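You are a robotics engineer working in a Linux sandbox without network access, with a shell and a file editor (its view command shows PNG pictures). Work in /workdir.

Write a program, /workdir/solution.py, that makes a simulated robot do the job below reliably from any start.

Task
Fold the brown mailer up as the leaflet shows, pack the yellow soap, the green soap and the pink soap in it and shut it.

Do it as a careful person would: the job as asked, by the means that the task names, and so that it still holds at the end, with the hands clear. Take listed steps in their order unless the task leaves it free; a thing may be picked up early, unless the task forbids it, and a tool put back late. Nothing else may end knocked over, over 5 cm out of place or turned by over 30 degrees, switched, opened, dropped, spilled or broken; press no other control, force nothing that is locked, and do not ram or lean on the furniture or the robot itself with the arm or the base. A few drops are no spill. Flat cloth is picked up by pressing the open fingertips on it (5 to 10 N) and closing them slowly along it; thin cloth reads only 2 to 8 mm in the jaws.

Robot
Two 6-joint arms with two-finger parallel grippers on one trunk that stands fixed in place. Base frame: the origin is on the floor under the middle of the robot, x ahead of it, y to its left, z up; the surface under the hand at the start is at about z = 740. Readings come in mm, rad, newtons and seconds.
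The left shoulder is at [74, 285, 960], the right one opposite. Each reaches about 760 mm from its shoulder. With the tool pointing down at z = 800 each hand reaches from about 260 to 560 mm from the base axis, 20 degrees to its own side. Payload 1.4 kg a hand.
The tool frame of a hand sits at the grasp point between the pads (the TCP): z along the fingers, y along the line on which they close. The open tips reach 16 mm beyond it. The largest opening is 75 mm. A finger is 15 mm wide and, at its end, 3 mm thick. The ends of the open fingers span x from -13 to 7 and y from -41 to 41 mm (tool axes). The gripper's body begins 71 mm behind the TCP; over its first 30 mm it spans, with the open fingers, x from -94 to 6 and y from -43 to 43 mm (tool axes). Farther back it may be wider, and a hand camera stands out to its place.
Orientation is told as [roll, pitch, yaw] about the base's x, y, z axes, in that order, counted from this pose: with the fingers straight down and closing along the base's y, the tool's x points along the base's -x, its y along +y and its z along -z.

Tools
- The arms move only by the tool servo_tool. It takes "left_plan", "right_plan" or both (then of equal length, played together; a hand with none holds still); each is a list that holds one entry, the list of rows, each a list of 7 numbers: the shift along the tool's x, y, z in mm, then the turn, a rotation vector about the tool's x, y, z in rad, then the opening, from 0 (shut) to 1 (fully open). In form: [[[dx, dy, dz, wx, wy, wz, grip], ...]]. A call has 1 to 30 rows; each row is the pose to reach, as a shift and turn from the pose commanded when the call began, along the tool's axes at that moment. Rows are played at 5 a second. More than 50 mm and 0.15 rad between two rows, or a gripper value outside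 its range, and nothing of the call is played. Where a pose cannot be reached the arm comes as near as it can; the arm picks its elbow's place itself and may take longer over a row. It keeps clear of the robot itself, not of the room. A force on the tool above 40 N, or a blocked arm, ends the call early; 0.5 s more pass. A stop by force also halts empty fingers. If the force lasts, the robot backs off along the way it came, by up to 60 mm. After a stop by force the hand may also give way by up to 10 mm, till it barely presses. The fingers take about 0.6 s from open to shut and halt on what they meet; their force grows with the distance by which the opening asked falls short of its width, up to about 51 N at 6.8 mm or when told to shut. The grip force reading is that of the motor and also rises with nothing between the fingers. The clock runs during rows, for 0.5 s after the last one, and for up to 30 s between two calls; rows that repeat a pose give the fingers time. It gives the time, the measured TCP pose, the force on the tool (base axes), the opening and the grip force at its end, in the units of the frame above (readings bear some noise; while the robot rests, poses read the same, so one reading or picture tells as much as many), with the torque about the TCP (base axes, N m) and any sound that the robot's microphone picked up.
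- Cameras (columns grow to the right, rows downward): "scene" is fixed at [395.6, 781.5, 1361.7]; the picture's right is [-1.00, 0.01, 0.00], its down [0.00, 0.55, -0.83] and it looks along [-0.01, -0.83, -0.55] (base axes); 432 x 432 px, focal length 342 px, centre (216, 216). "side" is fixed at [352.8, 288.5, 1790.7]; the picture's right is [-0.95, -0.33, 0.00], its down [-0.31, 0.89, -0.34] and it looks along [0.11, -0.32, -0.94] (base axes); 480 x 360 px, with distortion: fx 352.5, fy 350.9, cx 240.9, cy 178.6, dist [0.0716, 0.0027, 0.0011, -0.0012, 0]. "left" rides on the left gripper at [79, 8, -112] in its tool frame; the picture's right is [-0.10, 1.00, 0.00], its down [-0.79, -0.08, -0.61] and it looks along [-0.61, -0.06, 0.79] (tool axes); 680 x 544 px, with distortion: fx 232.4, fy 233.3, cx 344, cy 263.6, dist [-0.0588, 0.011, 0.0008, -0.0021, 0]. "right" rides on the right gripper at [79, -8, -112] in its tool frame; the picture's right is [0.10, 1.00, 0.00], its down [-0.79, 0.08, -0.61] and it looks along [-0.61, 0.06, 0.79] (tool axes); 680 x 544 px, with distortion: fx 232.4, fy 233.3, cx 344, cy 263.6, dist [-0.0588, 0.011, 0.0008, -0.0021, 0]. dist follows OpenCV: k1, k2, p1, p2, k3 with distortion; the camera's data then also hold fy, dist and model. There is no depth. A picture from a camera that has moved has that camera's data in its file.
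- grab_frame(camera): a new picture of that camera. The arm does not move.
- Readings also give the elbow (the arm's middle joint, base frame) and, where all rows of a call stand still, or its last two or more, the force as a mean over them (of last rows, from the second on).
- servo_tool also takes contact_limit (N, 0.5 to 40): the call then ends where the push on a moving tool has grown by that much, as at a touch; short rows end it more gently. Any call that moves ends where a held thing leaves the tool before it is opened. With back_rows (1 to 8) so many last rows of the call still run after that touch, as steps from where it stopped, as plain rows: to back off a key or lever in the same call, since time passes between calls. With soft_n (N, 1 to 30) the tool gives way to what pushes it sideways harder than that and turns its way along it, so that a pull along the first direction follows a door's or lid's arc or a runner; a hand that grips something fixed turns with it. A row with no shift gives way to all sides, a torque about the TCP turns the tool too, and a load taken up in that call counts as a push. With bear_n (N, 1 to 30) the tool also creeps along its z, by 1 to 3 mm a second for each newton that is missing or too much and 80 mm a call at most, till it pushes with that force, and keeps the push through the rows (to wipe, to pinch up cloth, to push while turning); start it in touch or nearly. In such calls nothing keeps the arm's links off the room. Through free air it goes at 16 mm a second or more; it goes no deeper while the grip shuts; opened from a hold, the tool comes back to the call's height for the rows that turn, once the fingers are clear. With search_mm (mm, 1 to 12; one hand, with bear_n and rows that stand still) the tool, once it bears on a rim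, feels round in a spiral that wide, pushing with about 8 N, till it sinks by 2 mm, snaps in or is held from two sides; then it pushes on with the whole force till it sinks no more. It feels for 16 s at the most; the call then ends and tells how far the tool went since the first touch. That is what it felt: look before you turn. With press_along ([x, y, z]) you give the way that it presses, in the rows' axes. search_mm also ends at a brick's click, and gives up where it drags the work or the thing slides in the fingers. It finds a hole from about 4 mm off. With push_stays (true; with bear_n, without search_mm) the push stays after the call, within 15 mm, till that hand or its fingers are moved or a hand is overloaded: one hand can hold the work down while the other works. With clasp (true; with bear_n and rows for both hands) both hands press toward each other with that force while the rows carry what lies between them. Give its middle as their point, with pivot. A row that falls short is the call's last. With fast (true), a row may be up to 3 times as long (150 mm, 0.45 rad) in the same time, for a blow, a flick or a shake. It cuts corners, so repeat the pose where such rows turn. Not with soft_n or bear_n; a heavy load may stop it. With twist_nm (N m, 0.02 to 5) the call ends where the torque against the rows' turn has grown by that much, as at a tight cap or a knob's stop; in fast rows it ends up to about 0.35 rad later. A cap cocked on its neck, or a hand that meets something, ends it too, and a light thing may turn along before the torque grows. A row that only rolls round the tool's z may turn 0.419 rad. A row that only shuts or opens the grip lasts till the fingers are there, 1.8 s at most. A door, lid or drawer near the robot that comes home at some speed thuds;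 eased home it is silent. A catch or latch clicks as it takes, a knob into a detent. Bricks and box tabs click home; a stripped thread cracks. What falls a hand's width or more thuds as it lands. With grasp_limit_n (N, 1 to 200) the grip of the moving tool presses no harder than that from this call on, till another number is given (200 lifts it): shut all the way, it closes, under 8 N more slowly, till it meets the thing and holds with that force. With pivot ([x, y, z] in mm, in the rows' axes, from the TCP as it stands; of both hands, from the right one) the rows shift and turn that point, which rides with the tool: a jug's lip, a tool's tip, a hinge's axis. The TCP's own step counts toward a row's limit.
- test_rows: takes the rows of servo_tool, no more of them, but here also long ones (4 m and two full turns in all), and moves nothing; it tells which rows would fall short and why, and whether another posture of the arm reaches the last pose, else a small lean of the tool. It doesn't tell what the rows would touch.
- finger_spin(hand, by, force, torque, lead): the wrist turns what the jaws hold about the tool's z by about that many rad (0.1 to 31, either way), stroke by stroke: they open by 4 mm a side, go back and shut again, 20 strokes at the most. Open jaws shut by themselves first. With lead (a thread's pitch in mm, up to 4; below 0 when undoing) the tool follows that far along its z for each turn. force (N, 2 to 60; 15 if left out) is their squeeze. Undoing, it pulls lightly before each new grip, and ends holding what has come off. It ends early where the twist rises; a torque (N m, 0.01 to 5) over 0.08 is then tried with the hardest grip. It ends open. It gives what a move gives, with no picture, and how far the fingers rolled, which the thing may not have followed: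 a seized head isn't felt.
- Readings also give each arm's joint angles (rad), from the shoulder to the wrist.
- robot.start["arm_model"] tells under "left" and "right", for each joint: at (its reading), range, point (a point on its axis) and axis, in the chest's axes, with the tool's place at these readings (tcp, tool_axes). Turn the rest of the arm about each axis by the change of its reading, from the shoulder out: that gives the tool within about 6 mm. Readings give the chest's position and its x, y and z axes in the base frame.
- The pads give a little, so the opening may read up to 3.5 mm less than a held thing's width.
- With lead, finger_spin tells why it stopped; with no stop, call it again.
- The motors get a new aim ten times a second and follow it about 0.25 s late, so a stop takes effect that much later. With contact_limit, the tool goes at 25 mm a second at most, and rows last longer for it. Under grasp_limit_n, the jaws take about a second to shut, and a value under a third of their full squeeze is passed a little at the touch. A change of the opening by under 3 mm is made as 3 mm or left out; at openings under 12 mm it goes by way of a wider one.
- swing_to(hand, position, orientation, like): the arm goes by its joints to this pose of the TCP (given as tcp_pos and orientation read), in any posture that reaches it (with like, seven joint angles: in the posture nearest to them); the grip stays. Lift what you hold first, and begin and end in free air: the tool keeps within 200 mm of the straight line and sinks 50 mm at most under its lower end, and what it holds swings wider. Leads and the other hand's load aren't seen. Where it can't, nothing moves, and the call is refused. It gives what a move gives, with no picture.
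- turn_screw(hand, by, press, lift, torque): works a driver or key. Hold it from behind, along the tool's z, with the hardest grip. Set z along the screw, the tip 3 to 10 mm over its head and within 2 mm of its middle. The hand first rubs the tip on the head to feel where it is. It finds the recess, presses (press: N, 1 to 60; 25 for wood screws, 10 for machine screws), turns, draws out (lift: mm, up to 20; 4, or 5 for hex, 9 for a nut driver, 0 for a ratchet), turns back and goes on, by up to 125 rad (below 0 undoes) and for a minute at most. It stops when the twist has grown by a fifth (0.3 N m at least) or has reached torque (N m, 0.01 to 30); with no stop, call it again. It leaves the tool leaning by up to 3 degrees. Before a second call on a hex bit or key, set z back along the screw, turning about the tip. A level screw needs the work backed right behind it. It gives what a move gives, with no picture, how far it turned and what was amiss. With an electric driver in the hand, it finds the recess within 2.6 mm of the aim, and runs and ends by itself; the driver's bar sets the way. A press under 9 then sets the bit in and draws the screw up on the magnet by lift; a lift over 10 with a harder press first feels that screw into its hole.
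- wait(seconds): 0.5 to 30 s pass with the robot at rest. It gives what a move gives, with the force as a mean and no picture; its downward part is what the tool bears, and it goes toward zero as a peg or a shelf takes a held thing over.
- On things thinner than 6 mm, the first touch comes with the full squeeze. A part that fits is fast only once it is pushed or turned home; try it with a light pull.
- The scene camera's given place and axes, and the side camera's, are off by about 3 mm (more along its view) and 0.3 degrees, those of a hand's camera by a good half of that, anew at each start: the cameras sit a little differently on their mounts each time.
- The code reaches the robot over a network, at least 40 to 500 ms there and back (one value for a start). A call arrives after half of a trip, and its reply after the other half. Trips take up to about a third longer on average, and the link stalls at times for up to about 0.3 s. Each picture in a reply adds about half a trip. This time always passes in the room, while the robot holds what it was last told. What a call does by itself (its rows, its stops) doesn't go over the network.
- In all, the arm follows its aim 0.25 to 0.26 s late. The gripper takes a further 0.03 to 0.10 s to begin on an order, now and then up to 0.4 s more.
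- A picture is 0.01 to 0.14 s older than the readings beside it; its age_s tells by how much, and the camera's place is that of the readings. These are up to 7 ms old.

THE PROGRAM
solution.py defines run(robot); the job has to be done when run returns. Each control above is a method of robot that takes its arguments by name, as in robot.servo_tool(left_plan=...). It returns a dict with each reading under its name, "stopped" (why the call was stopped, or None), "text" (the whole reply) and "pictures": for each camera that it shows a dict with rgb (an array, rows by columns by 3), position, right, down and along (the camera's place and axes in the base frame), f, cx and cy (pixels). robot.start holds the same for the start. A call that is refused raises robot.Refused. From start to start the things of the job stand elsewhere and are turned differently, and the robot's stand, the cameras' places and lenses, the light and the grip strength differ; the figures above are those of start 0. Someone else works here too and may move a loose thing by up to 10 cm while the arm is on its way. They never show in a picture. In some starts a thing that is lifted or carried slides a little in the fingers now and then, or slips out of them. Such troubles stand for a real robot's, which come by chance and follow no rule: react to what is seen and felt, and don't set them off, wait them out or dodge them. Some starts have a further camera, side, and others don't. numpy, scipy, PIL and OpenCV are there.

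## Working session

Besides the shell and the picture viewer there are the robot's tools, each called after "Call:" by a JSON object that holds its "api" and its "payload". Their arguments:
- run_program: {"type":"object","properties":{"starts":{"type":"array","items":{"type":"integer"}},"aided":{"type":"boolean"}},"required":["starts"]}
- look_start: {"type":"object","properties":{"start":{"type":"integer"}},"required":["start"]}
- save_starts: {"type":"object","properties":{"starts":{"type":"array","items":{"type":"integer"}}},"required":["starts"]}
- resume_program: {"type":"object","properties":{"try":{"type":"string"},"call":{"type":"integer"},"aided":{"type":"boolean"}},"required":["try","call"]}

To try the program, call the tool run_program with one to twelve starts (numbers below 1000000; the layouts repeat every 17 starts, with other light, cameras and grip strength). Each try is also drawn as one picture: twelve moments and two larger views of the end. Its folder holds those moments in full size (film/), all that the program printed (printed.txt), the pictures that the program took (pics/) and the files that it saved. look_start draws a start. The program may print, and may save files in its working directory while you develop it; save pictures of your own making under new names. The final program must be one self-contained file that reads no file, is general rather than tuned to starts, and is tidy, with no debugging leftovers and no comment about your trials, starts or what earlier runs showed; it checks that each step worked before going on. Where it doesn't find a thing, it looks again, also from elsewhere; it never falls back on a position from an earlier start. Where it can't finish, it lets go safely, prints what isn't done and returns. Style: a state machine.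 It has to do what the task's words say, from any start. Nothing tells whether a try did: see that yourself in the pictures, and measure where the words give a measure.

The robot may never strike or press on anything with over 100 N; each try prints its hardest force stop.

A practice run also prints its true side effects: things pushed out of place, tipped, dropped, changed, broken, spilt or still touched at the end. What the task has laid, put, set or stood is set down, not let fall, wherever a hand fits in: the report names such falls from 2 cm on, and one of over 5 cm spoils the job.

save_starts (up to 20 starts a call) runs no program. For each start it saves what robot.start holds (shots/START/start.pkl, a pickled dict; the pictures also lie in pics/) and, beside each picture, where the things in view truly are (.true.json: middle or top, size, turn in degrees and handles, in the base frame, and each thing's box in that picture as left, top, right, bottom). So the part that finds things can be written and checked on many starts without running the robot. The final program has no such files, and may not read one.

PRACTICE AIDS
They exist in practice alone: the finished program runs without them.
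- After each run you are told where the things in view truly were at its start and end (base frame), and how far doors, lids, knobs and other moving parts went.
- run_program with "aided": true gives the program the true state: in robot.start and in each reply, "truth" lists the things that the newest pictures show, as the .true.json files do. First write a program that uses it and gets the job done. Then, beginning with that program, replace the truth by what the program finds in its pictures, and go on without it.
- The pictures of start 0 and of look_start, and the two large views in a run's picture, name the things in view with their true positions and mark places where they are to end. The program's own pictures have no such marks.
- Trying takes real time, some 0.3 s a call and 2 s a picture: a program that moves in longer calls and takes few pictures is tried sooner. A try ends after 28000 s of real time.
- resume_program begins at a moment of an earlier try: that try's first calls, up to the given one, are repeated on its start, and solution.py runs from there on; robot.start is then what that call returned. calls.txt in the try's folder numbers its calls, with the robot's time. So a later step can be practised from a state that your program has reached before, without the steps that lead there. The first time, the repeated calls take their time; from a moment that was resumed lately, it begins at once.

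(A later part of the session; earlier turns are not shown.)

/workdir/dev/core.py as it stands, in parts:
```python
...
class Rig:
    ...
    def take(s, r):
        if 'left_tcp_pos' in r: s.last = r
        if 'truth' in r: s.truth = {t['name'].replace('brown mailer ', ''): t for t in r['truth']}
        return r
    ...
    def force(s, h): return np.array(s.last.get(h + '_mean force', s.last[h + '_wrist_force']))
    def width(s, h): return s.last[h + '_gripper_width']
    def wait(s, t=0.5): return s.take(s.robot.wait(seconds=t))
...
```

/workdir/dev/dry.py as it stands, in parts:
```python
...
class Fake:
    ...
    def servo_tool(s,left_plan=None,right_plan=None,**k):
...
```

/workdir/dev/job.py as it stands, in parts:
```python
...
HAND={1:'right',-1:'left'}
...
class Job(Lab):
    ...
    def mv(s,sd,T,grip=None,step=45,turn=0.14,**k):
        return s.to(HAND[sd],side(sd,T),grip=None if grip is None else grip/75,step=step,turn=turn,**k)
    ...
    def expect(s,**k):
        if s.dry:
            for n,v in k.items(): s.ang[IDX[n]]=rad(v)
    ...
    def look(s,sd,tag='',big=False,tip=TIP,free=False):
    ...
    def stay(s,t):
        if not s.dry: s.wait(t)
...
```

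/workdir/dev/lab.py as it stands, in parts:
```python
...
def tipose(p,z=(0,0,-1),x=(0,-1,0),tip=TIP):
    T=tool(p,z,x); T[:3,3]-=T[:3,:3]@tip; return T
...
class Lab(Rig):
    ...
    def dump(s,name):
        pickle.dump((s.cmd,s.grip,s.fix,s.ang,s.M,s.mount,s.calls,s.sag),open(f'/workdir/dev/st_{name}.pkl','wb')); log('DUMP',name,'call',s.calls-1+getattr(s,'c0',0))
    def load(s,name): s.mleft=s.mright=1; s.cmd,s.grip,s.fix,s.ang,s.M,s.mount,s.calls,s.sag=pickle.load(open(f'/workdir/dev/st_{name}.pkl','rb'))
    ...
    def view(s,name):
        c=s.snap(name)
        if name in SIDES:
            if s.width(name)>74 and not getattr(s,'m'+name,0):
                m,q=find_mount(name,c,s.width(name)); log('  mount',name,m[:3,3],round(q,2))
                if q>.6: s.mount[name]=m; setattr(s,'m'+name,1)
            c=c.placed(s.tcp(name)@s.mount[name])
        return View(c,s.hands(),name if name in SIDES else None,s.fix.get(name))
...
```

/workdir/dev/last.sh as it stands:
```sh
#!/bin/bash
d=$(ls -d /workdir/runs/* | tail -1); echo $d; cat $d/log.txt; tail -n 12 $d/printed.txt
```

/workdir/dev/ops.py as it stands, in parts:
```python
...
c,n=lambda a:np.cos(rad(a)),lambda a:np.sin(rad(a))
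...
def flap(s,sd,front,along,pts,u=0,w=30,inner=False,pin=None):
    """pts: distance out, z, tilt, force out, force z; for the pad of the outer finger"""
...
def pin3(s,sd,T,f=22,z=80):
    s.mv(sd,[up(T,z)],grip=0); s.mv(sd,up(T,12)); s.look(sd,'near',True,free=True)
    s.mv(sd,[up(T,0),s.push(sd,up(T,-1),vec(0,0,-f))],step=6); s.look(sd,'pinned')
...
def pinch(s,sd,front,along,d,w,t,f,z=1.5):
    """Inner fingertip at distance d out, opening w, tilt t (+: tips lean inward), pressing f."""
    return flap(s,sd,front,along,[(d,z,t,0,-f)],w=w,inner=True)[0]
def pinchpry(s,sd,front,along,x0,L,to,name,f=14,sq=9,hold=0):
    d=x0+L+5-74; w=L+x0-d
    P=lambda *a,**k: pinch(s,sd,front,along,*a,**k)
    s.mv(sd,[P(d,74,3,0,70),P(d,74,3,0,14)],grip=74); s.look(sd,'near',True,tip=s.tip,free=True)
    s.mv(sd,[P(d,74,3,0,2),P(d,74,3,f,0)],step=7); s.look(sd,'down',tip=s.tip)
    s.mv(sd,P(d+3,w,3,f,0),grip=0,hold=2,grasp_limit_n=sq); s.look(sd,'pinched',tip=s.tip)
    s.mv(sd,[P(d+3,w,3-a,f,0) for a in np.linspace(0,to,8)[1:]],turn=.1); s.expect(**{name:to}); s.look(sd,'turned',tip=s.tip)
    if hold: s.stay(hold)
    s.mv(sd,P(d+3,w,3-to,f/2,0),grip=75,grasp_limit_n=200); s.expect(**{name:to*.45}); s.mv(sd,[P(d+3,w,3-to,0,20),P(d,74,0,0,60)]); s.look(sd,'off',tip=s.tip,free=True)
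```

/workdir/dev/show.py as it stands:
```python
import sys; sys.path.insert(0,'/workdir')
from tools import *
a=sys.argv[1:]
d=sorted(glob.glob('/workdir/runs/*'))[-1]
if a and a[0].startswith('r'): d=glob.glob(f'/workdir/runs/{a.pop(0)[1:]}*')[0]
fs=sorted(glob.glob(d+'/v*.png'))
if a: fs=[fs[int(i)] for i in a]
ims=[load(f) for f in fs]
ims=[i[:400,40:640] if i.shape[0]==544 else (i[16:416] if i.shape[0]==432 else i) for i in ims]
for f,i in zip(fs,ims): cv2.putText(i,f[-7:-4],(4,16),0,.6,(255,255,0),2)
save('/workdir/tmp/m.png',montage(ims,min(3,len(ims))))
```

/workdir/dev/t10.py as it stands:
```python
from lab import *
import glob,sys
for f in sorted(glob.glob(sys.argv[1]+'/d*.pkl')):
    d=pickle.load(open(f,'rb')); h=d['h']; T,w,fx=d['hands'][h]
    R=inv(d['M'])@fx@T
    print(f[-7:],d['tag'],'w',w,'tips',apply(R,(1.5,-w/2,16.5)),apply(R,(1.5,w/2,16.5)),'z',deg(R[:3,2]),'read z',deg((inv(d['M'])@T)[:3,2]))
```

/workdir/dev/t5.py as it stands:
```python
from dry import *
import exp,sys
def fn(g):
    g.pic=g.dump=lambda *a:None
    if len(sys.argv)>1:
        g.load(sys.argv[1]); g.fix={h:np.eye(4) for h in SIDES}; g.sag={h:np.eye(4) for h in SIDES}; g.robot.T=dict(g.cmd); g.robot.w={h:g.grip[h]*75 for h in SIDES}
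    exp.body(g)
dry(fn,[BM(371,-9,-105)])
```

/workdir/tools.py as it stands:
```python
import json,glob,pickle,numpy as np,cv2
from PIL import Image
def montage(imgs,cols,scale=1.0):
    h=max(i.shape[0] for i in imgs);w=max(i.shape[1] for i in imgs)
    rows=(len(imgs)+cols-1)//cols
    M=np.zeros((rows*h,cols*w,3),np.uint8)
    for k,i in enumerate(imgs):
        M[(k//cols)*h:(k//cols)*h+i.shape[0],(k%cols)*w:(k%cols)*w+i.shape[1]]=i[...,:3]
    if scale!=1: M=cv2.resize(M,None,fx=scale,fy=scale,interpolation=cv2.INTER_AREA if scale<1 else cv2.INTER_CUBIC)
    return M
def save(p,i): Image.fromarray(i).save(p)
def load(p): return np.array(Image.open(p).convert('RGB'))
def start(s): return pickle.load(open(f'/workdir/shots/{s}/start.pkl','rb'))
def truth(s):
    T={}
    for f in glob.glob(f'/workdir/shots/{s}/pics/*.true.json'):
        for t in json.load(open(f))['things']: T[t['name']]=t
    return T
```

Call:
{"api": "resume_program", "payload": {"try": "runs/049_start0", "call": 93, "aided": true}}

```text
start 0: the program ran to its end; ended at 171 s after 48 calls; force stops 0; side effects: order box front is still touched; picture: runs/050_start0/film.png
truly, at the start (base frame, mm): brown mailer middle [371.0, -9.0, 741.0], turned -105.0 degrees; yellow soap middle [337.0, 270.0, 748.0], turned -115.0 degrees; brown mailer inside top [375.0, -10.0, 743.0], turned -105.0 degrees; green soap middle [333.0, -352.0, 748.0], turned -125.0 degrees; pink soap middle [510.0, -338.0, 748.0], turned -106.0 degrees; brown mailer right inner wall middle [320.0, -201.0, 741.0], turned to -0.0 degrees (shut 90.0, open 0.0); brown mailer right wall top middle [329.0, -168.0, 741.0], turned to -0.0 degrees (shut 90.0, open 0.0); brown mailer right outer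 wall middle [338.0, -134.0, 741.0], turned to -0.0 degrees (shut 90.0, open 0.0); brown mailer right back ear middle [420.0, -143.0, 741.0], turned to 0.0 degrees (shut 90.0, open 0.0); brown mailer front wall middle [291.0, 12.0, 741.0], turned to 0.0 degrees (shut 90.0, open 0.0); brown mailer right front ear middle [262.0, -102.0, 741.0], turned to -0.0 degrees (shut 90.0, open 0.0); brown mailer left front ear middle [322.0, 126.0, 741.0], turned to -0.0 degrees (shut 90.0, open 0.0); brown mailer right lid wing middle [502.0, -157.0, 741.0], turned to 0.0 degrees (shut 90.0, open 0.0); brown mailer left outer wall middle [404.0, 117.0, 741.0], turned to -0.0 degrees (shut 90.0, open 0.0); brown mailer back wall middle [452.0, -30.0, 741.0], turned to -0.0 degrees (shut 90.0, open 0.0); brown mailer left wall top middle [413.0, 151.0, 741.0], turned to -0.0 degrees (shut 90.0, open 0.0)
truly, at the end (base frame, mm): brown mailer middle [377.0, 5.0, 742.0], turned -99.0 degrees; yellow soap middle [337.0, 271.0, 748.0], turned -113.0 degrees; brown mailer inside top [381.0, 5.0, 743.0], turned -99.0 degrees; green soap middle [333.0, -352.0, 748.0], turned -125.0 degrees; pink soap middle [510.0, -338.0, 748.0], turned -106.0 degrees; brown mailer front wall middle [295.0, 18.0, 741.0], turned to 0.0 degrees (shut 90.0, open 0.0); brown mailer right front ear middle [279.0, -99.0, 742.0], turned to 0.8 degrees (shut 90.0, open 0.0); brown mailer left inner wall middle [406.0, 202.0, 742.0], turned to 0.0 degrees (shut 90.0, open 0.0); brown mailer left wall top middle [401.0, 168.0, 742.0], turned to 0.1 degrees (shut 90.0, open 0.0); brown mailer left back ear middle [448.0, 91.0, 779.0], turned to 89.0 degrees (shut 90.0, open 0.0); brown mailer left outer wall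 middle [396.0, 134.0, 742.0], turned to 0.2 degrees (shut 90.0, open 0.0); brown mailer right outer wall middle [357.0, -123.0, 742.0], turned to 0.0 degrees (shut 90.0, open 0.0); brown mailer left front ear middle [314.0, 134.0, 742.0], turned to 0.5 degrees (shut 90.0, open 0.0); brown mailer left lid wing middle [526.0, 94.0, 818.0], turned to 0.0 degrees (shut 90.0, open 0.0); brown mailer right back ear middle [420.0, -97.0, 779.0], turned to 89.5 degrees (shut 90.0, open 0.0); brown mailer right wall top middle [352.0, -158.0, 742.0], turned to 0.0 degrees (shut 90.0, open 0.0)
truly, parts that move: brown mailer right inner wall turns from 90 (shut) to 0 (open) degrees: -0 at the start, -0 to -0 on the way, 0 at the end; brown mailer right wall top turns from 90 (shut) to 0 (open) degrees: -0 at the start, -0 to -0 on the way, 0 at the end; brown mailer right outer wall turns from 90 (shut) to 0 (open) degrees: -0 at the start, -0 to 0.5 on the way, 0 at the end; brown mailer right back ear turns from 90 (shut) to 0 (open) degrees: 0 at the start, 0 to 89.5 on the way, 89.5 at the end; brown mailer front wall turns from 90 (shut) to 0 (open) degrees: 0 at the start, 0 to 11.6 on the way, 0 at the end; brown mailer right front ear turns from 90 (shut) to 0 (open) degrees: -0 at the start, -0 to 0.8 on the way, 0.8 at the end; brown mailer left front ear turns from 90 (shut) to 0 (open) degrees: -0 at the start, -0 to 0.5 on the way, 0.5 at the end; brown mailer right lid wing turns from 90 (shut) to 0 (open) degrees: 0 at the start, 0 to 0 on the way, 0 at the end
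```

```bash
cd /workdir; dev/last.sh | cut -c1-150 | grep -v near; cd dev; python3 t10.py ../runs/050_start0 | grep -v near | cut -c1-110
```

```text
/workdir/runs/050_start0
v01 pinched (14, 6, 2, 0.1) r [ 34.9 -47.6   1.2] F [ 1.6 -0.9 15.4] w63 hit0.79 d 1.9 box(375,6,742,-95) bearL=89 fearR=1 bearR=90
v02 turned r [ 34.6 -49.4  -0.3] F [ 2.5 -1.2 10.2] w54 hit0.80 d 1.6 box(378,6,741,-96) bearL=89 fearR=1 bearR=90
v04 pinched (14, 6, 4, 0.1) r [ 32.9 -45.6   0.9] F [-0.2 -0.4 15.9] w68 hit0.80 d 1.5 box(376,6,741,-96) bearL=89 fearR=1 bearR=90
v05 turned r [ 33.  -46.8   0.8] F [ 1.6 -1.8 13.6] w64 hit0.83 d 0.6 box(379,6,741,-97) back=44 bearL=89 fearR=1 bearR=90
v07 pinched (8, 4, 4, 0.1) r [ 34.5 -50.4   1.2] F [ 0.6 -1.1 12.8] w58 hit0.82 d 1.6 box(378,6,741,-97) bearL=89 fearR=1 bearR=90
v08 turned r [ 34.1 -42.3  -1. ] F [ 3.9 -0.8  2.7] w39 hit0.81 d 1.5 box(379,6,741,-98) back=44 bearL=89 fearR=1 bearR=90
v10 pinched (25, 9, 9, 0.1) r [ 35.1 -45.7   1.2] F [ 1.3  0.4 24.7] w67 hit0.81 d 4.3 box(378,5,741,-98) bearL=89 fearR=1 bearR=90
v11 turned r [ 35.  -47.8   0.7] F [ 1.6 -1.5 21.5] w62 hit0.79 d 2.3 box(379,5,741,-98) front=12 bearL=89 fearR=1 bearR=90
v13 pinched (25, 6, 3, 0.03) r [ 34.7 -46.3   1.1] F [ 0.9  2.1 22.3] w66 hit0.81 d 3.3 box(377,6,741,-98) bearL=89 fearR=1 bearR=90
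v14 turned r [ 34.7 -48.8   0.4] F [ 0.3 -1.8 20.5] w61 hit0.78 d 3.0 box(377,6,741,-98) front=11 bearL=89 fearR=1 bearR=90
v16 pinched (25, 15, 15, 0.14) r [ 34.2 -49.7   1.2] F [-0.1  2.5 24.4] w59 hit0.81 d 4.1 box(376,6,742,-98) bearL=89 fearR=1 bearR=90
v17 turned r [ 33.9 -51.1   1. ] F [ 0.1 -2.8 23.5] w56 hit0.73 d 3.1 box(377,5,741,-99) front=11 bearL=89 fearR=1 bearR=90
d01.pkl pinched (14, 6, 2, 0.1) w 63.4 tips [ 34.9 -51.4   2. ] [  34.8 -114.8   -0.7] z [  0.4   2.4 -57.2] r
d02.pkl turned w 53.5 tips [ 34.6 -57.9   2.3] [  34.3 -110.5   11.9] z [ -0.  -10.3 -56.4] read z [ -1.6 -11.
d04.pkl pinched (14, 6, 4, 0.1) w 67.7 tips [ 32.9 -47.3   1.8] [  32.5 -115.    -1.1] z [  0.    2.5 -57.2] r
d05.pkl turned w 63.6 tips [ 33.  -50.3   2.5] [  32.7 -112.9   13.9] z [ -0.3 -10.3 -56.4] read z [ -1.8 -11.
d07.pkl pinched (8, 4, 4, 0.1) w 58.3 tips [ 34.5 -56.7   1.9] [  34.  -115.    -0.8] z [  0.4   2.7 -57.2] re
d08.pkl turned w 39.4 tips [ 34.2 -57.7   2.5] [ 34.3 -96.6   8.8] z [ -0.3  -9.1 -56.6] read z [ -1.8 -10.1 -
d10.pkl pinched (25, 9, 9, 0.1) w 67.4 tips [ 35.1 -47.6   2.1] [  34.8 -114.9   -0.8] z [ -0.5   2.5 -57.2] r
d11.pkl turned w 62.4 tips [ 34.9 -51.8   2.4] [  34.4 -113.3   12.9] z [  0.6  -9.6 -56.5] read z [ -0.9 -10.
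d13.pkl pinched (25, 6, 3, 0.03) w 66.0 tips [ 34.7 -48.8   2. ] [  34.8 -114.8   -0.8] z [ -0.3   2.4 -57.2] 
d14.pkl turned w 61.2 tips [ 34.6 -53.5   2.2] [  34.  -113.8   12.3] z [  0.3  -9.5 -56.5] read z [ -1.4 -10.
d16.pkl pinched (25, 15, 15, 0.14) w 59.3 tips [ 34.2 -55.6   1.9] [  33.9 -114.8   -0.8] z [ -0.8   2.6 -57.2
d17.pkl turned w 55.7 tips [ 33.9 -58.5   3.1] [  33.7 -113.6   11.5] z [ -0.1  -8.6 -56.6] read z [ -1.6  -9.
```

```bash
cd /workdir/dev; python3 - <<'E'
import re
s=open('ops.py').read()
i=s.index('def pinchpry')
s=s[:i]+'''def pinchpry(s,sd,front,along,x0,L,to,name,f=25,sq=9,hold=0,t0=4,w0=74,z0=70):
    d=x0+L+3.5-w0; w=L+x0-d
    P=lambda *a,**k: pinch(s,sd,front,along,*a,**k)
    s.mv(sd,[P(d,w0,t0,0,z0),P(d,w0,t0,0,14)],grip=w0,grasp_limit_n=200); s.look(sd,'near',True,tip=s.tip,free=True)
    s.mv(sd,[P(d,w0,t0,0,2),P(d,w0,t0,f,0)],step=7)
    s.mv(sd,P(d+1,w,t0,f,0),grip=0,grasp_limit_n=sq); log('  w',s.width(HAND[sd]))
    s.mv(sd,[P(d+1,w,t0-a,f,0) for a in np.linspace(0,to,6)[1:]],turn=.149); s.expect(**{name:to}); s.look(sd,'turned',tip=s.tip)
    if hold: s.stay(hold)
    s.mv(sd,P(d+1,w,t0-to,f/2,0),grip=75,grasp_limit_n=200); s.expect(**{name:to*.45}); s.mv(sd,[P(d+1,w,t0-to,0,20),P(d,74,0,0,60)]); s.look(sd,'off',tip=s.tip,free=True)
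'''
open('ops.py','w').write(s)
E
cat > exp.py <<'E'
from ops import *
def body(s):
    pinchpry(s,1,True,35,51.5,64,40,'front')
    s.dump('e')
    s.mv(1,[tipose([120,-40,90],x=(1,-1,0))])
    pinchpry(s,1,False,-25,168.1,62.4,40,'innerR')
    pinchpry(s,-1,False,-25,168.1,62.4,40,'innerL')
def run(robot):
    s=Job(robot); s.load('d'); body(s)
E
python3 t5.py d
```

```text
6  r marg:[2]
11  r bearR:-4
12  r bearR:-11
13  r bearR:-1
17  l bearL:-4
18  l bearL:-12
19  l bearL:0
time 28.699999999999992 calls 19
```

```bash
cd /workdir/dev; sed -i "s/False,-25,168.1,62.4,40/False,-36,168.1,62.4,34/" exp.py; python3 t5.py d
```

```text
6  r marg:[2]
11  r bearR:3
12  r bearR:-8
17  l bearL:3
18  l bearL:-8
time 28.299999999999994 calls 19
```

Call:
{"api": "resume_program", "payload": {"try": "runs/049_start0", "call": 93, "aided": true}}

```text
start 0: the program ran to its end; ended at 156 s after 28 calls; force stops 2, the hardest at 46 N; side effects: none; picture: runs/051_start0/film.png
truly, at the start (base frame, mm): brown mailer middle [371.0, -9.0, 741.0], turned -105.0 degrees; yellow soap middle [337.0, 270.0, 748.0], turned -115.0 degrees; brown mailer inside top [375.0, -10.0, 743.0], turned -105.0 degrees; green soap middle [333.0, -352.0, 748.0], turned -125.0 degrees; pink soap middle [510.0, -338.0, 748.0], turned -106.0 degrees; brown mailer right inner wall middle [320.0, -201.0, 741.0], turned to -0.0 degrees (shut 90.0, open 0.0); brown mailer right wall top middle [329.0, -168.0, 741.0], turned to -0.0 degrees (shut 90.0, open 0.0); brown mailer right outer wall middle [338.0, -134.0, 741.0], turned to -0.0 degrees (shut 90.0, open 0.0); brown mailer right back ear middle [420.0, -143.0, 741.0], turned to 0.0 degrees (shut 90.0, open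 0.0); brown mailer front wall middle [291.0, 12.0, 741.0], turned to 0.0 degrees (shut 90.0, open 0.0); brown mailer right front ear middle [262.0, -102.0, 741.0], turned to -0.0 degrees (shut 90.0, open 0.0); brown mailer left front ear middle [322.0, 126.0, 741.0], turned to -0.0 degrees (shut 90.0, open 0.0); brown mailer right lid wing middle [502.0, -157.0, 741.0], turned to 0.0 degrees (shut 90.0, open 0.0); brown mailer left outer wall middle [404.0, 117.0, 741.0], turned to -0.0 degrees (shut 90.0, open 0.0); brown mailer back wall middle [452.0, -30.0, 741.0], turned to -0.0 degrees (shut 90.0, open 0.0); brown mailer left wall top middle [413.0, 151.0, 741.0], turned to -0.0 degrees (shut 90.0, open 0.0)
truly, at the end (base frame, mm): brown mailer middle [380.0, 9.0, 742.0], turned -97.0 degrees; yellow soap middle [333.0, 272.0, 748.0], turned -118.0 degrees; brown mailer inside top [384.0, 8.0, 743.0], turned -97.0 degrees; green soap middle [333.0, -352.0, 748.0], turned -125.0 degrees; pink soap middle [510.0, -338.0, 748.0], turned -106.0 degrees; brown mailer right inner wall middle [357.0, -188.0, 746.0], turned to 9.0 degrees (shut 90.0, open 0.0); brown mailer left inner wall middle [403.0, 206.0, 742.0], turned to 0.2 degrees (shut 90.0, open 0.0); brown mailer right wall top middle [361.0, -155.0, 742.0], turned to -0.1 degrees (shut 90.0, open 0.0); brown mailer left wall top middle [399.0, 173.0, 742.0], turned to -0.2 degrees (shut 90.0, open 0.0); brown mailer right outer wall middle [365.0, -120.0, 742.0], turned to 0.0 degrees (shut 90.0, open 0.0); brown mailer left outer wall middle [395.0, 138.0, 742.0], turned to 0.0 degrees (shut 90.0, open 0.0); brown mailer right front ear middle [286.0, -98.0, 746.0], turned to 0.8 degrees (shut 90.0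, open 0.0); brown mailer left front ear middle [313.0, 135.0, 746.0], turned to 0.5 degrees (shut 90.0, open 0.0); brown mailer right back ear middle [426.0, -92.0, 779.0], turned to 89.5 degrees (shut 90.0, open 0.0); brown mailer left back ear middle [448.0, 97.0, 779.0], turned to 89.0 degrees (shut 90.0, open 0.0); brown mailer right lid wing middle [500.0, -116.0, 819.0], turned to 0.0 degrees (shut 90.0, open 0.0)
truly, parts that move: brown mailer right inner wall turns from 90 (shut) to 0 (open) degrees: -0 at the start, -0 to 30.2 on the way, 9 at the end; brown mailer right wall top turns from 90 (shut) to 0 (open) degrees: -0 at the start, -0.4 to 6.9 on the way, -0.1 at the end; brown mailer right outer wall turns from 90 (shut) to 0 (open) degrees: -0 at the start, -0.1 to 0.2 on the way, 0 at the end; brown mailer right back ear turns from 90 (shut) to 0 (open) degrees: 0 at the start, 0 to 89.5 on the way, 89.5 at the end; brown mailer front wall turns from 90 (shut) to 0 (open) degrees: 0 at the start, 0 to 7.8 on the way, 7.8 at the end; brown mailer right front ear turns from 90 (shut) to 0 (open) degrees: -0 at the start, -0 to 0.8 on the way, 0.8 at the end; brown mailer left front ear turns from 90 (shut) to 0 (open) degrees: -0 at the start, -0 to 0.5 on the way, 0.5 at the end; brown mailer right lid wing turns from 90 (shut) to 0 (open) degrees: 0 at the start, 0 to 0 on the way, 0 at the end
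```

```bash
cd /workdir; dev/last.sh | cut -c1-170 | grep -v near; cd dev; python3 t10.py ../runs/051_start0 | grep -v near | cut -c1-110
```

```text
/workdir/runs/051_start0
  w 60.0
v01 turned r [ 29.6 -26.1 -15.5] F [-0.3  1.   3.5] w2 hit0.59 d 1.3 box(374,7,741,-97) front=8 back=44 bearL=89 fearR=1 bearR=90
v02 off r [ 35.5 -55.1  56. ] F [-3.5  2.5 -1.1] w75 hit0.88 d 1.7 sag [5.3 1.5 1.9] box(380,7,742,-97) front=8 bearL=89 fearR=1 bearR=90
DUMP e call 102
  w 65.5
v04 turned r [161.7 -33.1   0.1] F [ 3.7 -0.4 13. ] w63 hit0.78 d 2.9 box(377,8,742,-96) bearL=89 fearR=1 bearR=90 topR=4 innerR=30
v05 off r [161.4 -33.   54.4] F [-0.7  3.2 -1.4] w75 hit0.71 d 2.5 sag [2.2 4.5 0.4] box(378,12,742,-96) bearL=89 fearR=1 bearR=90 innerR=9
   > stopped in row 7 (left hand): the force on the tool passed its limit at 46 N (the readings are from after the stop); the commanded pose is now the measured one
   > stopped in row 2 (left hand): the force on the tool passed its limit at 45 N (the readings are from after the stop); the commanded pose is now the measured one
  w 65.0
v07 turned l [158.9 -45.3  -5.4] F [-2.9 -3.3  9. ] w35 hit0.83 d 4.5 box(379,13,742,-96) bearL=89 fearR=1 bearR=90 innerR=9
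v08 off l [164.1 -33.2  56.4] F [ 0.4  4.6 -1.5] w75 hit0.76 d 3.2 sag [ 0.8 -5.3 -0.2] box(380,9,742,-97) bearL=89 fearR=1 bearR=90 innerR=9
d01.pkl turned w 2.2 tips [ 32.4 -54.5   3.4] [ 32.6 -56.3   4.5] z [  1.8 -30.2 -48.6] read z [  0.  -30.8 -4
d02.pkl off w 74.6 tips [ 35.6 -54.8  57. ] [  34.8 -129.4   57.2] z [ -0.7  -0.1 -57.3] read z [ -1.9  -1.7 -
d04.pkl turned w 63.1 tips [219.5 -33.1  33.5] [164.4 -33.1   2.7] z [ 27.9   0.4 -50. ] read z [ 26.9  -0.6 -
d05.pkl off w 74.9 tips [235.8 -35.4  56.6] [160.9 -33.   55.4] z [  0.9   0.2 -57.3] read z [ -0.1  -1.  -57.
d07.pkl turned w 35.3 tips [-174.1  -44.9    3.6] [-205.5  -44.3   19.7] z [-26.1  -4.  -50.8] read z [-27.1  
d08.pkl off w 74.9 tips [-163.6  -33.3   57.4] [-238.5  -32.7   59.7] z [ -1.8   2.4 -57.2] read z [ -2.9   1.
```

```bash
cd /workdir/dev; cat > exp.py <<'E'
from ops import *
def body(s):
    sd=1; L=64; x0=51.5
    s.mv(sd,tipose([100,-125,80],x=OUT))
    pin3(s,-sd,tipose([32,20,1.5],(-n(24),n(3),-c(24)),(-c(121),-n(121),0)),24)
    go=lambda pts,**k: s.mv(sd,flap(s,sd,True,X,pts,u),**k)
    X,u=48,20
    A=lambda a: (x0+L*c(a)-9*n(20),L*n(a)-9*c(20),20,-4*n(a)-1,1)
    E=lambda a,l,f: (x0+l*c(a)+1.5*n(a),l*n(a)-1.5*c(a),np.interp(a,[90,150],[20,10]),-f*n(a),f*c(a))
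    go([(123,50,20),(123,14,20)],grip=30); s.look(sd,'near',True,tip=s.tip,free=True)
    go([(121,-2,20),(116,-2,20)]+[A(a) for a in np.arange(8,71,8)],step=10); s.expect(front=70); s.look(sd,'66',tip=s.tip)
    go([E(78,53,4),E(88,52,4.5),E(100,52,5),E(115,52,5.5)],step=12); s.look(sd,'115',tip=s.tip)
    go([E(130,52,6),E(143,52,7),E(152,52,7)],step=12); s.expect(front=152); s.look(sd,'over',tip=s.tip)
    s.stay(5); go([E(135,52,3),E(115,52,2),E(95,52,0),(66,55,20),(70,90,10)],step=20); s.expect(front=91); s.look(sd,'off',tip=s.tip,free=True)
    s.pic('scene'); s.dump('d')
def run(robot):
    s=Job(robot); s.load('e'); body(s)
E
python3 t5.py e
```

```text
4  l bearL:-3
time 17.3 calls 9
```

Call:
{"api": "resume_program", "payload": {"try": "runs/051_start0", "call": 102, "aided": true}}

```text
start 0: the program ran to its end; ended at 157 s after 18 calls; force stops 0; side effects: order box is still touched; picture: runs/052_start0/film.png
truly, at the start (base frame, mm): brown mailer middle [371.0, -9.0, 741.0], turned -105.0 degrees; yellow soap middle [337.0, 270.0, 748.0], turned -115.0 degrees; brown mailer inside top [375.0, -10.0, 743.0], turned -105.0 degrees; green soap middle [333.0, -352.0, 748.0], turned -125.0 degrees; pink soap middle [510.0, -338.0, 748.0], turned -106.0 degrees; brown mailer right inner wall middle [320.0, -201.0, 741.0], turned to -0.0 degrees (shut 90.0, open 0.0); brown mailer right wall top middle [329.0, -168.0, 741.0], turned to -0.0 degrees (shut 90.0, open 0.0); brown mailer right outer wall middle [338.0, -134.0, 741.0], turned to -0.0 degrees (shut 90.0, open 0.0); brown mailer right back ear middle [420.0, -143.0, 741.0], turned to 0.0 degrees (shut 90.0, open 0.0); brown mailer front wall middle [291.0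, 12.0, 741.0], turned to 0.0 degrees (shut 90.0, open 0.0); brown mailer right front ear middle [262.0, -102.0, 741.0], turned to -0.0 degrees (shut 90.0, open 0.0); brown mailer left front ear middle [322.0, 126.0, 741.0], turned to -0.0 degrees (shut 90.0, open 0.0); brown mailer right lid wing middle [502.0, -157.0, 741.0], turned to 0.0 degrees (shut 90.0, open 0.0); brown mailer left outer wall middle [404.0, 117.0, 741.0], turned to -0.0 degrees (shut 90.0, open 0.0); brown mailer back wall middle [452.0, -30.0, 741.0], turned to -0.0 degrees (shut 90.0, open 0.0); brown mailer left wall top middle [413.0, 151.0, 741.0], turned to -0.0 degrees (shut 90.0, open 0.0)
truly, at the end (base frame, mm): brown mailer middle [386.0, 4.0, 741.0], turned -94.0 degrees; yellow soap middle [336.0, 271.0, 748.0], turned -115.0 degrees; brown mailer inside top [390.0, 4.0, 743.0], turned -94.0 degrees; green soap middle [333.0, -352.0, 748.0], turned -125.0 degrees; pink soap middle [510.0, -338.0, 748.0], turned -106.0 degrees; brown mailer back wall middle [460.0, 0.0, 764.0], turned to 44.2 degrees (shut 90.0, open 0.0); brown mailer left back ear middle [450.0, 96.0, 779.0], turned to 89.0 degrees (shut 90.0, open 0.0); brown mailer left outer wall middle [395.0, 134.0, 742.0], turned to 0.1 degrees (shut 90.0, open 0.0); brown mailer front wall middle [304.0, 10.0, 747.0], turned to 9.3 degrees (shut 90.0, open 0.0); brown mailer left wall top middle [397.0, 169.0, 742.0], turned to 0.0 degrees (shut 90.0, open 0.0); brown mailer left front ear middle [313.0, 127.0, 747.0], turned to 0.5 degrees (shut 90.0, open 0.0); brown mailer right front ear middle [298.0, -108.0, 747.0], turned to 0.8 degrees (shut 90.0, open 0.0); brown mailer lid middle [519.0, -4.0, 820.0], turned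 to -0.9 degrees (shut 90.0, open 0.0); brown mailer right back ear middle [437.0, -94.0, 779.0], turned to 89.5 degrees (shut 90.0, open 0.0); brown mailer left lid wing middle [526.0, 106.0, 820.0], turned to 0.0 degrees (shut 90.0, open 0.0); brown mailer right outer wall middle [378.0, -125.0, 742.0], turned to 0.0 degrees (shut 90.0, open 0.0)
truly, parts that move: brown mailer right inner wall turns from 90 (shut) to 0 (open) degrees: -0 at the start, -0 to -0 on the way, 0 at the end; brown mailer right wall top turns from 90 (shut) to 0 (open) degrees: -0 at the start, -0 to -0 on the way, 0 at the end; brown mailer right outer wall turns from 90 (shut) to 0 (open) degrees: -0 at the start, -0 to 0.2 on the way, 0 at the end; brown mailer right back ear turns from 90 (shut) to 0 (open) degrees: 0 at the start, 0 to 89.5 on the way, 89.5 at the end; brown mailer front wall turns from 90 (shut) to 0 (open) degrees: 0 at the start, 0 to 9.3 on the way, 9.3 at the end; brown mailer right front ear turns from 90 (shut) to 0 (open) degrees: -0 at the start, -0 to 0.8 on the way, 0.8 at the end; brown mailer left front ear turns from 90 (shut) to 0 (open) degrees: -0 at the start, -0 to 0.5 on the way, 0.5 at the end; brown mailer right lid wing turns from 90 (shut) to 0 (open) degrees: 0 at the start, 0 to 0 on the way, 0 at the end
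```

```bash
cd /workdir; dev/last.sh | cut -c1-190; python3 dev/show.py 2 3 4 5 6 7
```

```text
/workdir/runs/052_start0
v00 near l [31.6 22.4 18.4] F [-0.4  0.2  0.9] w0 hit0.76 d 8.7 sag [ 3.7 -2.9 -1.4] box(380,7,742,-97) front=8 back=44 lid=-1 bearL=89 fearR=1 bearR=90
v01 pinned l [32.4 21.4  2.1] F [ 0.5  1.1 19.4] w0 hit0.77 d 3.3 box(380,7,741,-97) front=8 back=44 lid=-1 bearL=89 fearR=1 bearR=90
v02 near r [  52.4 -121.8   15.4] F [0.3 1.  0.7] w30 hit0.76 d 1.0 sag [4.9 6.8 1. ] box(380,7,741,-97) front=8 back=44 lid=-1 bearL=89 fearR=1 bearR=90
v03 66 r [ 33.6 -71.   52.3] F [-1.8 -0.6 -3. ] w30 hit0.72 d 4.8 box(386,4,741,-94) front=9 back=44 lid=-1 bearL=89 fearR=1 bearR=90
v04 115 r [38.6 -9.5 55.6] F [ 2.3 -3.9  1.1] w30 hit0.71 d 1.4 box(386,4,741,-94) front=9 back=44 lid=-1 bearL=89 fearR=1 bearR=90
v05 over r [42.7  8.4 27.7] F [ 2.7 -2.5  1.5] w30 hit0.74 d 1.5 box(386,4,741,-94) front=9 back=44 lid=-1 bearL=89 fearR=1 bearR=90
v06 off r [ 39.6 -58.5  89.7] F [ 1.  -0.1 -1.2] w30 hit0.77 d 4.5 sag [-8.1 -3.8 -0.7] box(386,4,741,-94) front=9 back=44 lid=-1 bearL=89 fearR=1 bearR=90
DUMP d call 120
```

View /workdir/tmp/m.png

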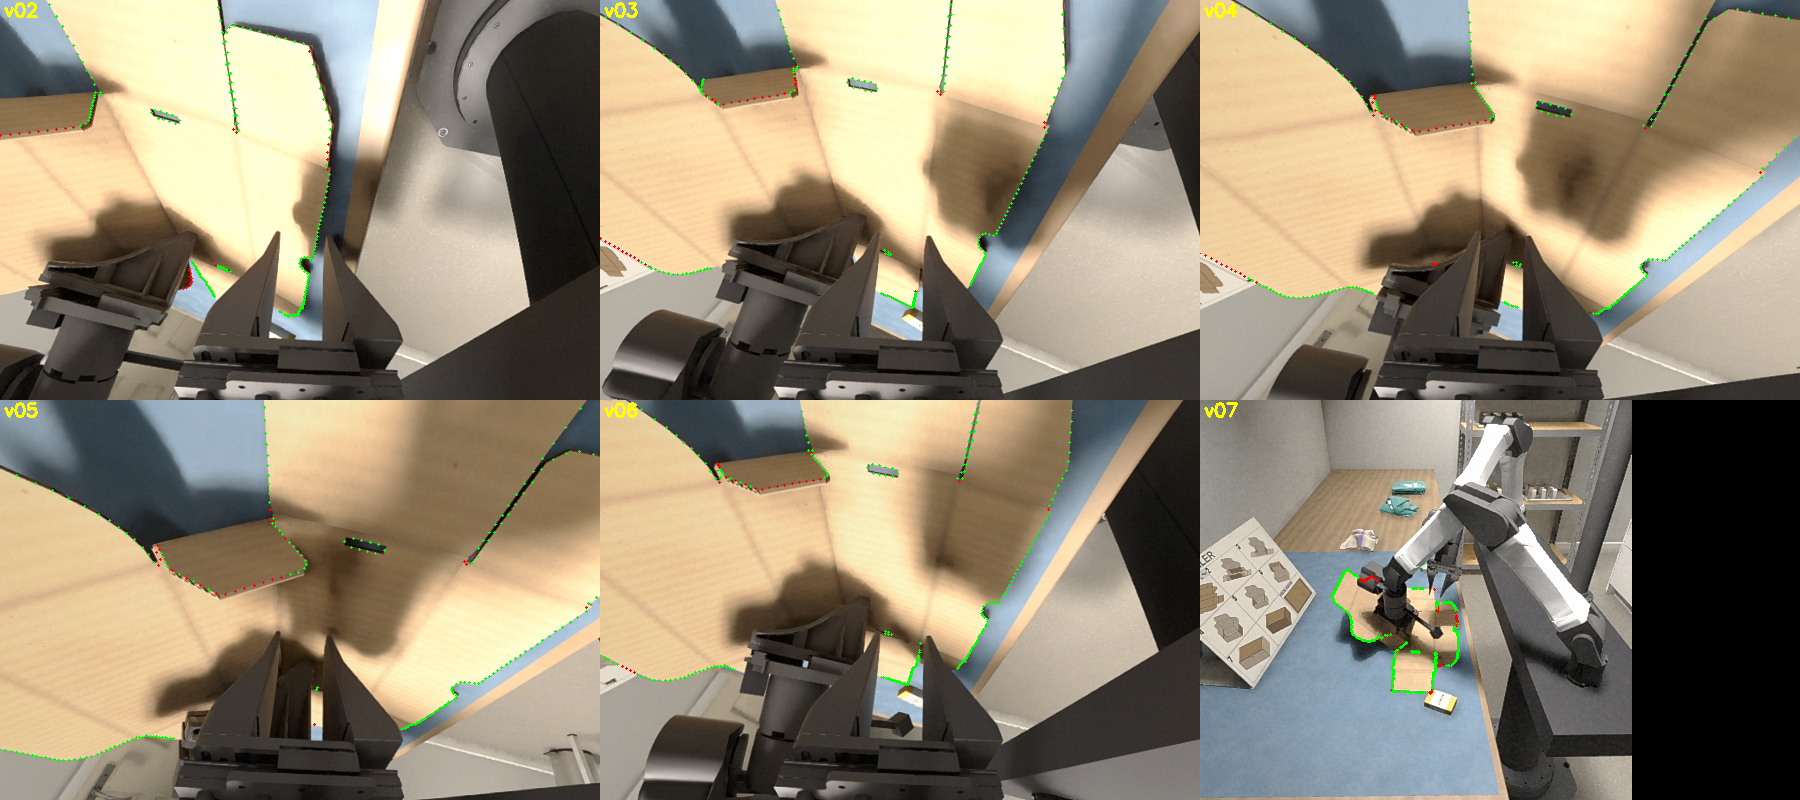

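```bash
cd /workdir; cut -c1-200 runs/037_start0/log.txt | head -40; sed -n '66,82p' runs/037_start0/calls.txt | cut -c1-140
```

```text
== backwall t=66 call=46
v00 above r [88.5 83.8 60.8] F [ 2.9 -6.5 -0.2] w36 hit0.92 d 1.2 sag [-2.3 -4.5 -1.4] box(366,-5,742,-91) bearL=91 bearR=91
v01 above l [95.5 77.8 68.5] F [-2.9 -6.6 -0.3] w36 hit0.92 d 1.0 sag [-2.   4.1 -1.1] box(366,-5,742,-91) bearL=91 bearR=91
v02 gripped r [94.7 70.9 15.3] F [ 0.5 -3.4  2.1] w2 hit0.89 d 2.5 box(366,-5,742,-91) bearL=90 bearR=90
v03 gripped l [95.3 73.6 14.9] F [-1.9 -4.9  1.4] w2 hit0.91 d 2.2 box(366,-5,742,-91) bearL=90 bearR=90
v04 50 r [95.1 53.  24.5] F [-0.8 -5.7  8.6] w2 hit0.80 d 1.6 box(361,-6,742,-91) back=48 bearL=92 bearR=88
v05 50 l [94.9 55.8 26.1] F [0.3 1.1 3.4] w2 hit0.74 d 3.9 box(361,-6,742,-91) back=48 bearL=92 bearR=88
v07 regrip r [99.  46.8 30.2] F [ 1.7 -4.4  0.5] w24 hit0.74 d 3.3 sag [-8.8 -2.9  0.2] box(361,-5,742,-92) back=48 bearL=92 bearR=88
v08 regrip l [96.7 46.3 30.3] F [-0.8 -3.9  0.4] w24 hit0.67 d 1.9 sag [-8.3  1.3  0.2] box(355,-6,742,-92) back=46 bearL=91 bearR=89
v09 carried r [95.9 44.  31.7] F [ 1.5 -5.1  1.5] w2 hit0.73 d 3.5 box(396,3,742,-92) tilt=1 back=44 bearL=91 bearR=88
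v10 carried l [94.8 42.3 31.5] F [-1.  -4.2  2.1] w2 hit0.78 d 2.6 box(396,3,742,-92) tilt=1 back=44 bearL=91 bearR=88
v11 97 r [96.2 24.3 15.6] F [ 1.4 -5.1 13. ] w2 hit0.71 d 0.8 box(387,5,742,-94) tilt=1 back=92 bearL=93 bearR=87 outerR=1
v12 97 l [94.1 23.  14.2] F [-1.1 -0.1  2.8] w2 hit0.76 d 3.1 box(387,5,742,-94) tilt=1 back=92 bearL=93 bearR=87 outerR=1
v14 free r [100.1  22.1  69.6] F [ 0.2  0.4 -1.8] w30 hit0.81 d 3.8 sag [-2.8 -2.   2.9] box(378,5,741,-95) back=47 bearL=89 bearR=90
v15 free l [98.3 22.2 71. ] F [-0.8  0.2 -2.4] w30 hit0.84 d 2.5 sag [-2.3 -0.8  3.9] box(378,5,741,-95) back=47 bearL=89 fearR=1 bearR=90
DUMP c call 79
66 87.5 s servo_tool
67 87.6 s grab_frame
68 88.0 s grab_frame
69 92.1 s servo_tool
70 92.2 s grab_frame
71 92.6 s grab_frame
72 93.0 s grab_frame
73 97.7 s wait
74 99.6 s servo_tool
75 100.9 s servo_tool
76 101.9 s servo_tool
77 102.0 s grab_frame
78 102.4 s grab_frame
79 102.8 s grab_frame
```

```bash
cd /workdir/dev; cat > exp.py <<'E'
from ops import *
def run(robot):
    s=Job(robot)
    robot.servo_tool(right_plan=[[[0,0,0,0,0,0,.4]]]*1)
    for t in (0.5,10,20,30):
        s.take(robot.wait(seconds=t)); s.view('left'); s.view('scene'); log(t,s.tcp('left')[:3,3],s.force('left'),s.last['left_grip_force'],s.width('left'),s.ts(),s.truth['back wall']['now'])
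E
```

```text
(no output)
```

Call:
{"api": "resume_program", "payload": {"try": "runs/037_start0", "call": 69, "aided": true}}

```text
start 0: the program ran to its end; ended at 158 s after 13 calls; force stops 0; side effects: order box left back ear is still touched; picture: runs/053_start0/film.png
truly, at the start (base frame, mm): brown mailer middle [371.0, -9.0, 741.0], turned -105.0 degrees; yellow soap middle [337.0, 270.0, 748.0], turned -115.0 degrees; brown mailer inside top [375.0, -10.0, 743.0], turned -105.0 degrees; green soap middle [333.0, -352.0, 748.0], turned -125.0 degrees; pink soap middle [510.0, -338.0, 748.0], turned -106.0 degrees; brown mailer right inner wall middle [320.0, -201.0, 741.0], turned to -0.0 degrees (shut 90.0, open 0.0); brown mailer right wall top middle [329.0, -168.0, 741.0], turned to -0.0 degrees (shut 90.0, open 0.0); brown mailer right outer wall middle [338.0, -134.0, 741.0], turned to -0.0 degrees (shut 90.0, open 0.0); brown mailer right back ear middle [420.0, -143.0, 741.0], turned to 0.0 degrees (shut 90.0, open 0.0); brown mailer front wall middle [291.0, 12.0, 741.0], turned to 0.0 degrees (shut 90.0, open 0.0); brown mailer right front ear middle [262.0, -102.0, 741.0], turned to -0.0 degrees (shut 90.0, open 0.0); brown mailer left front ear middle [322.0, 126.0, 741.0], turned to -0.0 degrees (shut 90.0, open 0.0); brown mailer right lid wing middle [502.0, -157.0, 741.0], turned to 0.0 degrees (shut 90.0, open 0.0); brown mailer left outer wall middle [404.0, 117.0, 741.0], turned to -0.0 degrees (shut 90.0, open 0.0); brown mailer back wall middle [452.0, -30.0, 741.0], turned to -0.0 degrees (shut 90.0, open 0.0); brown mailer left wall top middle [413.0, 151.0, 741.0], turned to -0.0 degrees (shut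 90.0, open 0.0)
truly, at the end (base frame, mm): brown mailer middle [387.0, 3.0, 742.0], turned -94.0 degrees; yellow soap middle [337.0, 270.0, 748.0], turned -114.0 degrees; brown mailer inside top [391.0, 3.0, 743.0], turned -94.0 degrees; green soap middle [333.0, -352.0, 748.0], turned -125.0 degrees; pink soap middle [510.0, -338.0, 748.0], turned -106.0 degrees; brown mailer right back ear middle [408.0, -94.0, 771.0], turned to 87.3 degrees (shut 90.0, open 0.0); brown mailer left back ear middle [421.0, 95.0, 772.0], turned to 92.4 degrees (shut 90.0, open 0.0); brown mailer right outer wall middle [378.0, -126.0, 742.0], turned to 0.6 degrees (shut 90.0, open 0.0); brown mailer left outer wall middle [395.0, 133.0, 742.0], turned to -0.0 degrees (shut 90.0, open 0.0); brown mailer right wall top middle [376.0, -161.0, 742.0], turned to 0.0 degrees (shut 90.0, open 0.0); brown mailer left wall top middle [398.0, 168.0, 742.0], turned to 0.0 degrees (shut 90.0, open 0.0); brown mailer right lid wing middle [429.0, -110.0, 854.0], turned to 0.0 degrees (shut 90.0, open 0.0); brown mailer left lid wing middle [444.0, 109.0, 855.0], turned to 0.0 degrees (shut 90.0, open 0.0); brown mailer left front ear middle [313.0, 126.0, 743.0], turned to 0.5 degrees (shut 90.0, open 0.0); brown mailer back wall middle [437.0, 0.0, 774.0], turned to 91.4 degrees (shut 90.0, open 0.0); brown mailer right front ear middle [297.0, -109.0, 742.0], turned to 0.5 degrees (shut 90.0, open 0.0)
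truly, parts that move: brown mailer right inner wall turns from 90 (shut) to 0 (open) degrees: -0 at the start, -0 to -0 on the way, -0 at the end; brown mailer right wall top turns from 90 (shut) to 0 (open) degrees: -0 at the start, -0 to -0 on the way, 0 at the end; brown mailer right outer wall turns from 90 (shut) to 0 (open) degrees: -0 at the start, -0 to 0.6 on the way, 0.6 at the end; brown mailer right back ear turns from 90 (shut) to 0 (open) degrees: 0 at the start, 0 to 91.3 on the way, 87.3 at the end; brown mailer front wall turns from 90 (shut) to 0 (open) degrees: 0 at the start, 0 to 0 on the way, 0 at the end; brown mailer right front ear turns from 90 (shut) to 0 (open) degrees: -0 at the start, -0 to 0.5 on the way, 0.5 at the end; brown mailer left front ear turns from 90 (shut) to 0 (open) degrees: -0 at the start, -0 to 0.5 on the way, 0.5 at the end; brown mailer right lid wing turns from 90 (shut) to 0 (open) degrees: 0 at the start, 0 to 0 on the way, 0 at the end
```

```bash
cd /workdir; dev/last.sh | cut -c1-190
```

```text
/workdir/runs/053_start0
0.5 [405.5  92.6 770.3] [0.3 0.5 2.9] 50.9 2.2 box(387,5,742,-94) back=92 bearL=92 bearR=87 outerR=1 91.7
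10 [405.1  92.5 769.9] [0.2 0.8 2.9] 51.2 2.2 box(387,5,742,-94) back=92 bearL=92 bearR=87 outerR=1 91.6
20 [404.9  92.3 769.6] [0.1 0.8 2.7] 51.3 2.2 box(387,4,742,-94) back=92 bearL=92 bearR=87 outerR=1 91.5
30 [405.8  91.1 770.1] [-0.4  1.3  2. ] 50.7 2.2 box(387,3,742,-94) back=91 bearL=92 bearR=87 outerR=1 91.4
```

```bash
cd /workdir/dev; cat > exp.py <<'E'
from ops import *
def body(s):
    sd=1; L=64; x0=51.5
    pinchpry(s,1,True,35,51.5,64,42,'front',f=22,sq=6,hold=3,z0=40)
    s.mv(sd,tipose([100,-125,80],x=OUT))
    pin3(s,-sd,tipose([32,20,1.5],(-n(24),n(3),-c(24)),(-c(121),-n(121),0)),24)
    go=lambda pts,**k: s.mv(sd,flap(s,sd,True,X,pts,u),**k)
    X,u=28,0
    A=lambda a,b: (x0+L*c(a)-b*n(20),L*n(a)-b*c(20),20,-4*n(a)-1,1)
    E=lambda a,l,f: (x0+l*c(a)+1.5*n(a),l*n(a)-1.5*c(a),np.interp(a,[90,150],[20,10]),-f*n(a),f*c(a))
    go([(123,50,20),(123,18,20)],grip=30); s.look(sd,'near',True,tip=s.tip,free=True)
    go([(121,2,20),(110,2,20)]+[A(a,20) for a in np.arange(20,45,8)],step=10); s.expect(front=44); s.look(sd,'44',tip=s.tip)
    X,u=40,12
    go([A(52,20)]); X,u=48,20
    go([A(60,18),A(68,16)]); s.expect(front=70); s.look(sd,'68',tip=s.tip)
    go([E(78,50,4),E(88,50,4.5),E(100,50,5),E(115,50,5.5)],step=12); s.look(sd,'115',tip=s.tip)
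    go([E(130,51,6),E(143,52,7),E(152,52,7)],step=12); s.expect(front=152); s.look(sd,'over',tip=s.tip)
    s.stay(5); go([E(135,52,3),E(115,52,2),E(95,52,0),(66,55,20),(70,90,10)],step=20); s.expect(front=91); s.look(sd,'off',tip=s.tip,free=True)
    s.pic('scene'); s.dump('d')
def run(robot):
    s=Job(robot); s.load('e'); body(s)
E
python3 t5.py e
```

```text
4  r marg:[7]
5  r marg:[4]
6  r marg:[-2]
10  l bearL:-3
time 26.3 calls 17
```

Call:
{"api": "resume_program", "payload": {"try": "runs/051_start0", "call": 102, "aided": true}}

```text
start 0: the program ran to its end; ended at 171 s after 31 calls; force stops 0; side effects: order box is still touched; picture: runs/054_start0/film.png
truly, at the start (base frame, mm): brown mailer middle [371.0, -9.0, 741.0], turned -105.0 degrees; yellow soap middle [337.0, 270.0, 748.0], turned -115.0 degrees; brown mailer inside top [375.0, -10.0, 743.0], turned -105.0 degrees; green soap middle [333.0, -352.0, 748.0], turned -125.0 degrees; pink soap middle [510.0, -338.0, 748.0], turned -106.0 degrees; brown mailer right inner wall middle [320.0, -201.0, 741.0], turned to -0.0 degrees (shut 90.0, open 0.0); brown mailer right wall top middle [329.0, -168.0, 741.0], turned to -0.0 degrees (shut 90.0, open 0.0); brown mailer right outer wall middle [338.0, -134.0, 741.0], turned to -0.0 degrees (shut 90.0, open 0.0); brown mailer right back ear middle [420.0, -143.0, 741.0], turned to 0.0 degrees (shut 90.0, open 0.0); brown mailer front wall middle [291.0, 12.0, 741.0], turned to 0.0 degrees (shut 90.0, open 0.0); brown mailer right front ear middle [262.0, -102.0, 741.0], turned to -0.0 degrees (shut 90.0, open 0.0); brown mailer left front ear middle [322.0, 126.0, 741.0], turned to -0.0 degrees (shut 90.0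, open 0.0); brown mailer right lid wing middle [502.0, -157.0, 741.0], turned to 0.0 degrees (shut 90.0, open 0.0); brown mailer left outer wall middle [404.0, 117.0, 741.0], turned to -0.0 degrees (shut 90.0, open 0.0); brown mailer back wall middle [452.0, -30.0, 741.0], turned to -0.0 degrees (shut 90.0, open 0.0); brown mailer left wall top middle [413.0, 151.0, 741.0], turned to -0.0 degrees (shut 90.0, open 0.0)
truly, at the end (base frame, mm): brown mailer middle [404.0, -4.0, 741.0], turned -88.0 degrees; yellow soap middle [336.0, 271.0, 748.0], turned -115.0 degrees; brown mailer inside top [408.0, -4.0, 743.0], turned -88.0 degrees; green soap middle [333.0, -352.0, 748.0], turned -125.0 degrees; pink soap middle [510.0, -338.0, 748.0], turned -106.0 degrees; brown mailer back wall middle [478.0, -1.0, 763.0], turned to 43.6 degrees (shut 90.0, open 0.0); brown mailer left back ear middle [457.0, 94.0, 779.0], turned to 89.0 degrees (shut 90.0, open 0.0); brown mailer front wall middle [350.0, -6.0, 773.0], turned to 86.7 degrees (shut 90.0, open 0.0); brown mailer left outer wall middle [398.0, 126.0, 741.0], turned to 0.0 degrees (shut 90.0, open 0.0); brown mailer right front ear middle [349.0, -123.0, 771.0], turned to -16.5 degrees (shut 90.0, open 0.0); brown mailer left front ear middle [339.0, 110.0, 771.0], turned to -16.5 degrees (shut 90.0, open 0.0); brown mailer left wall top middle [397.0, 161.0, 742.0], turned to 0.0 degrees (shut 90.0, open 0.0); brown mailer lid middle [537.0, 2.0, 819.0], turned to -0.6 degrees (shut 90.0, open 0.0); brown mailer right back ear middle [465.0, -96.0, 779.0], turned to 89.5 degrees (shut 90.0, open 0.0); brown mailer right outer wall middle [409.0, -134.0, 741.0], turned to -0.0 degrees (shut 90.0, open 0.0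); brown mailer left lid wing middle [532.0, 112.0, 819.0], turned to 0.0 degrees (shut 90.0, open 0.0)
truly, parts that move: brown mailer right inner wall turns from 90 (shut) to 0 (open) degrees: -0 at the start, -0 to -0 on the way, 0 at the end; brown mailer right wall top turns from 90 (shut) to 0 (open) degrees: -0 at the start, -0 to -0 on the way, 0 at the end; brown mailer right outer wall turns from 90 (shut) to 0 (open) degrees: -0 at the start, -0 to 0.1 on the way, -0 at the end; brown mailer right back ear turns from 90 (shut) to 0 (open) degrees: 0 at the start, 0 to 89.5 on the way, 89.5 at the end; brown mailer front wall turns from 90 (shut) to 0 (open) degrees: 0 at the start, 0 to 149.1 on the way, 86.7 at the end; brown mailer right front ear turns from 90 (shut) to 0 (open) degrees: -0 at the start, -36.3 to 0.8 on the way, -16.5 at the end; brown mailer left front ear turns from 90 (shut) to 0 (open) degrees: -0 at the start, -36.3 to 0.5 on the way, -16.5 at the end; brown mailer right lid wing turns from 90 (shut) to 0 (open) degrees: 0 at the start, 0 to 0 on the way, 0 at the end
```

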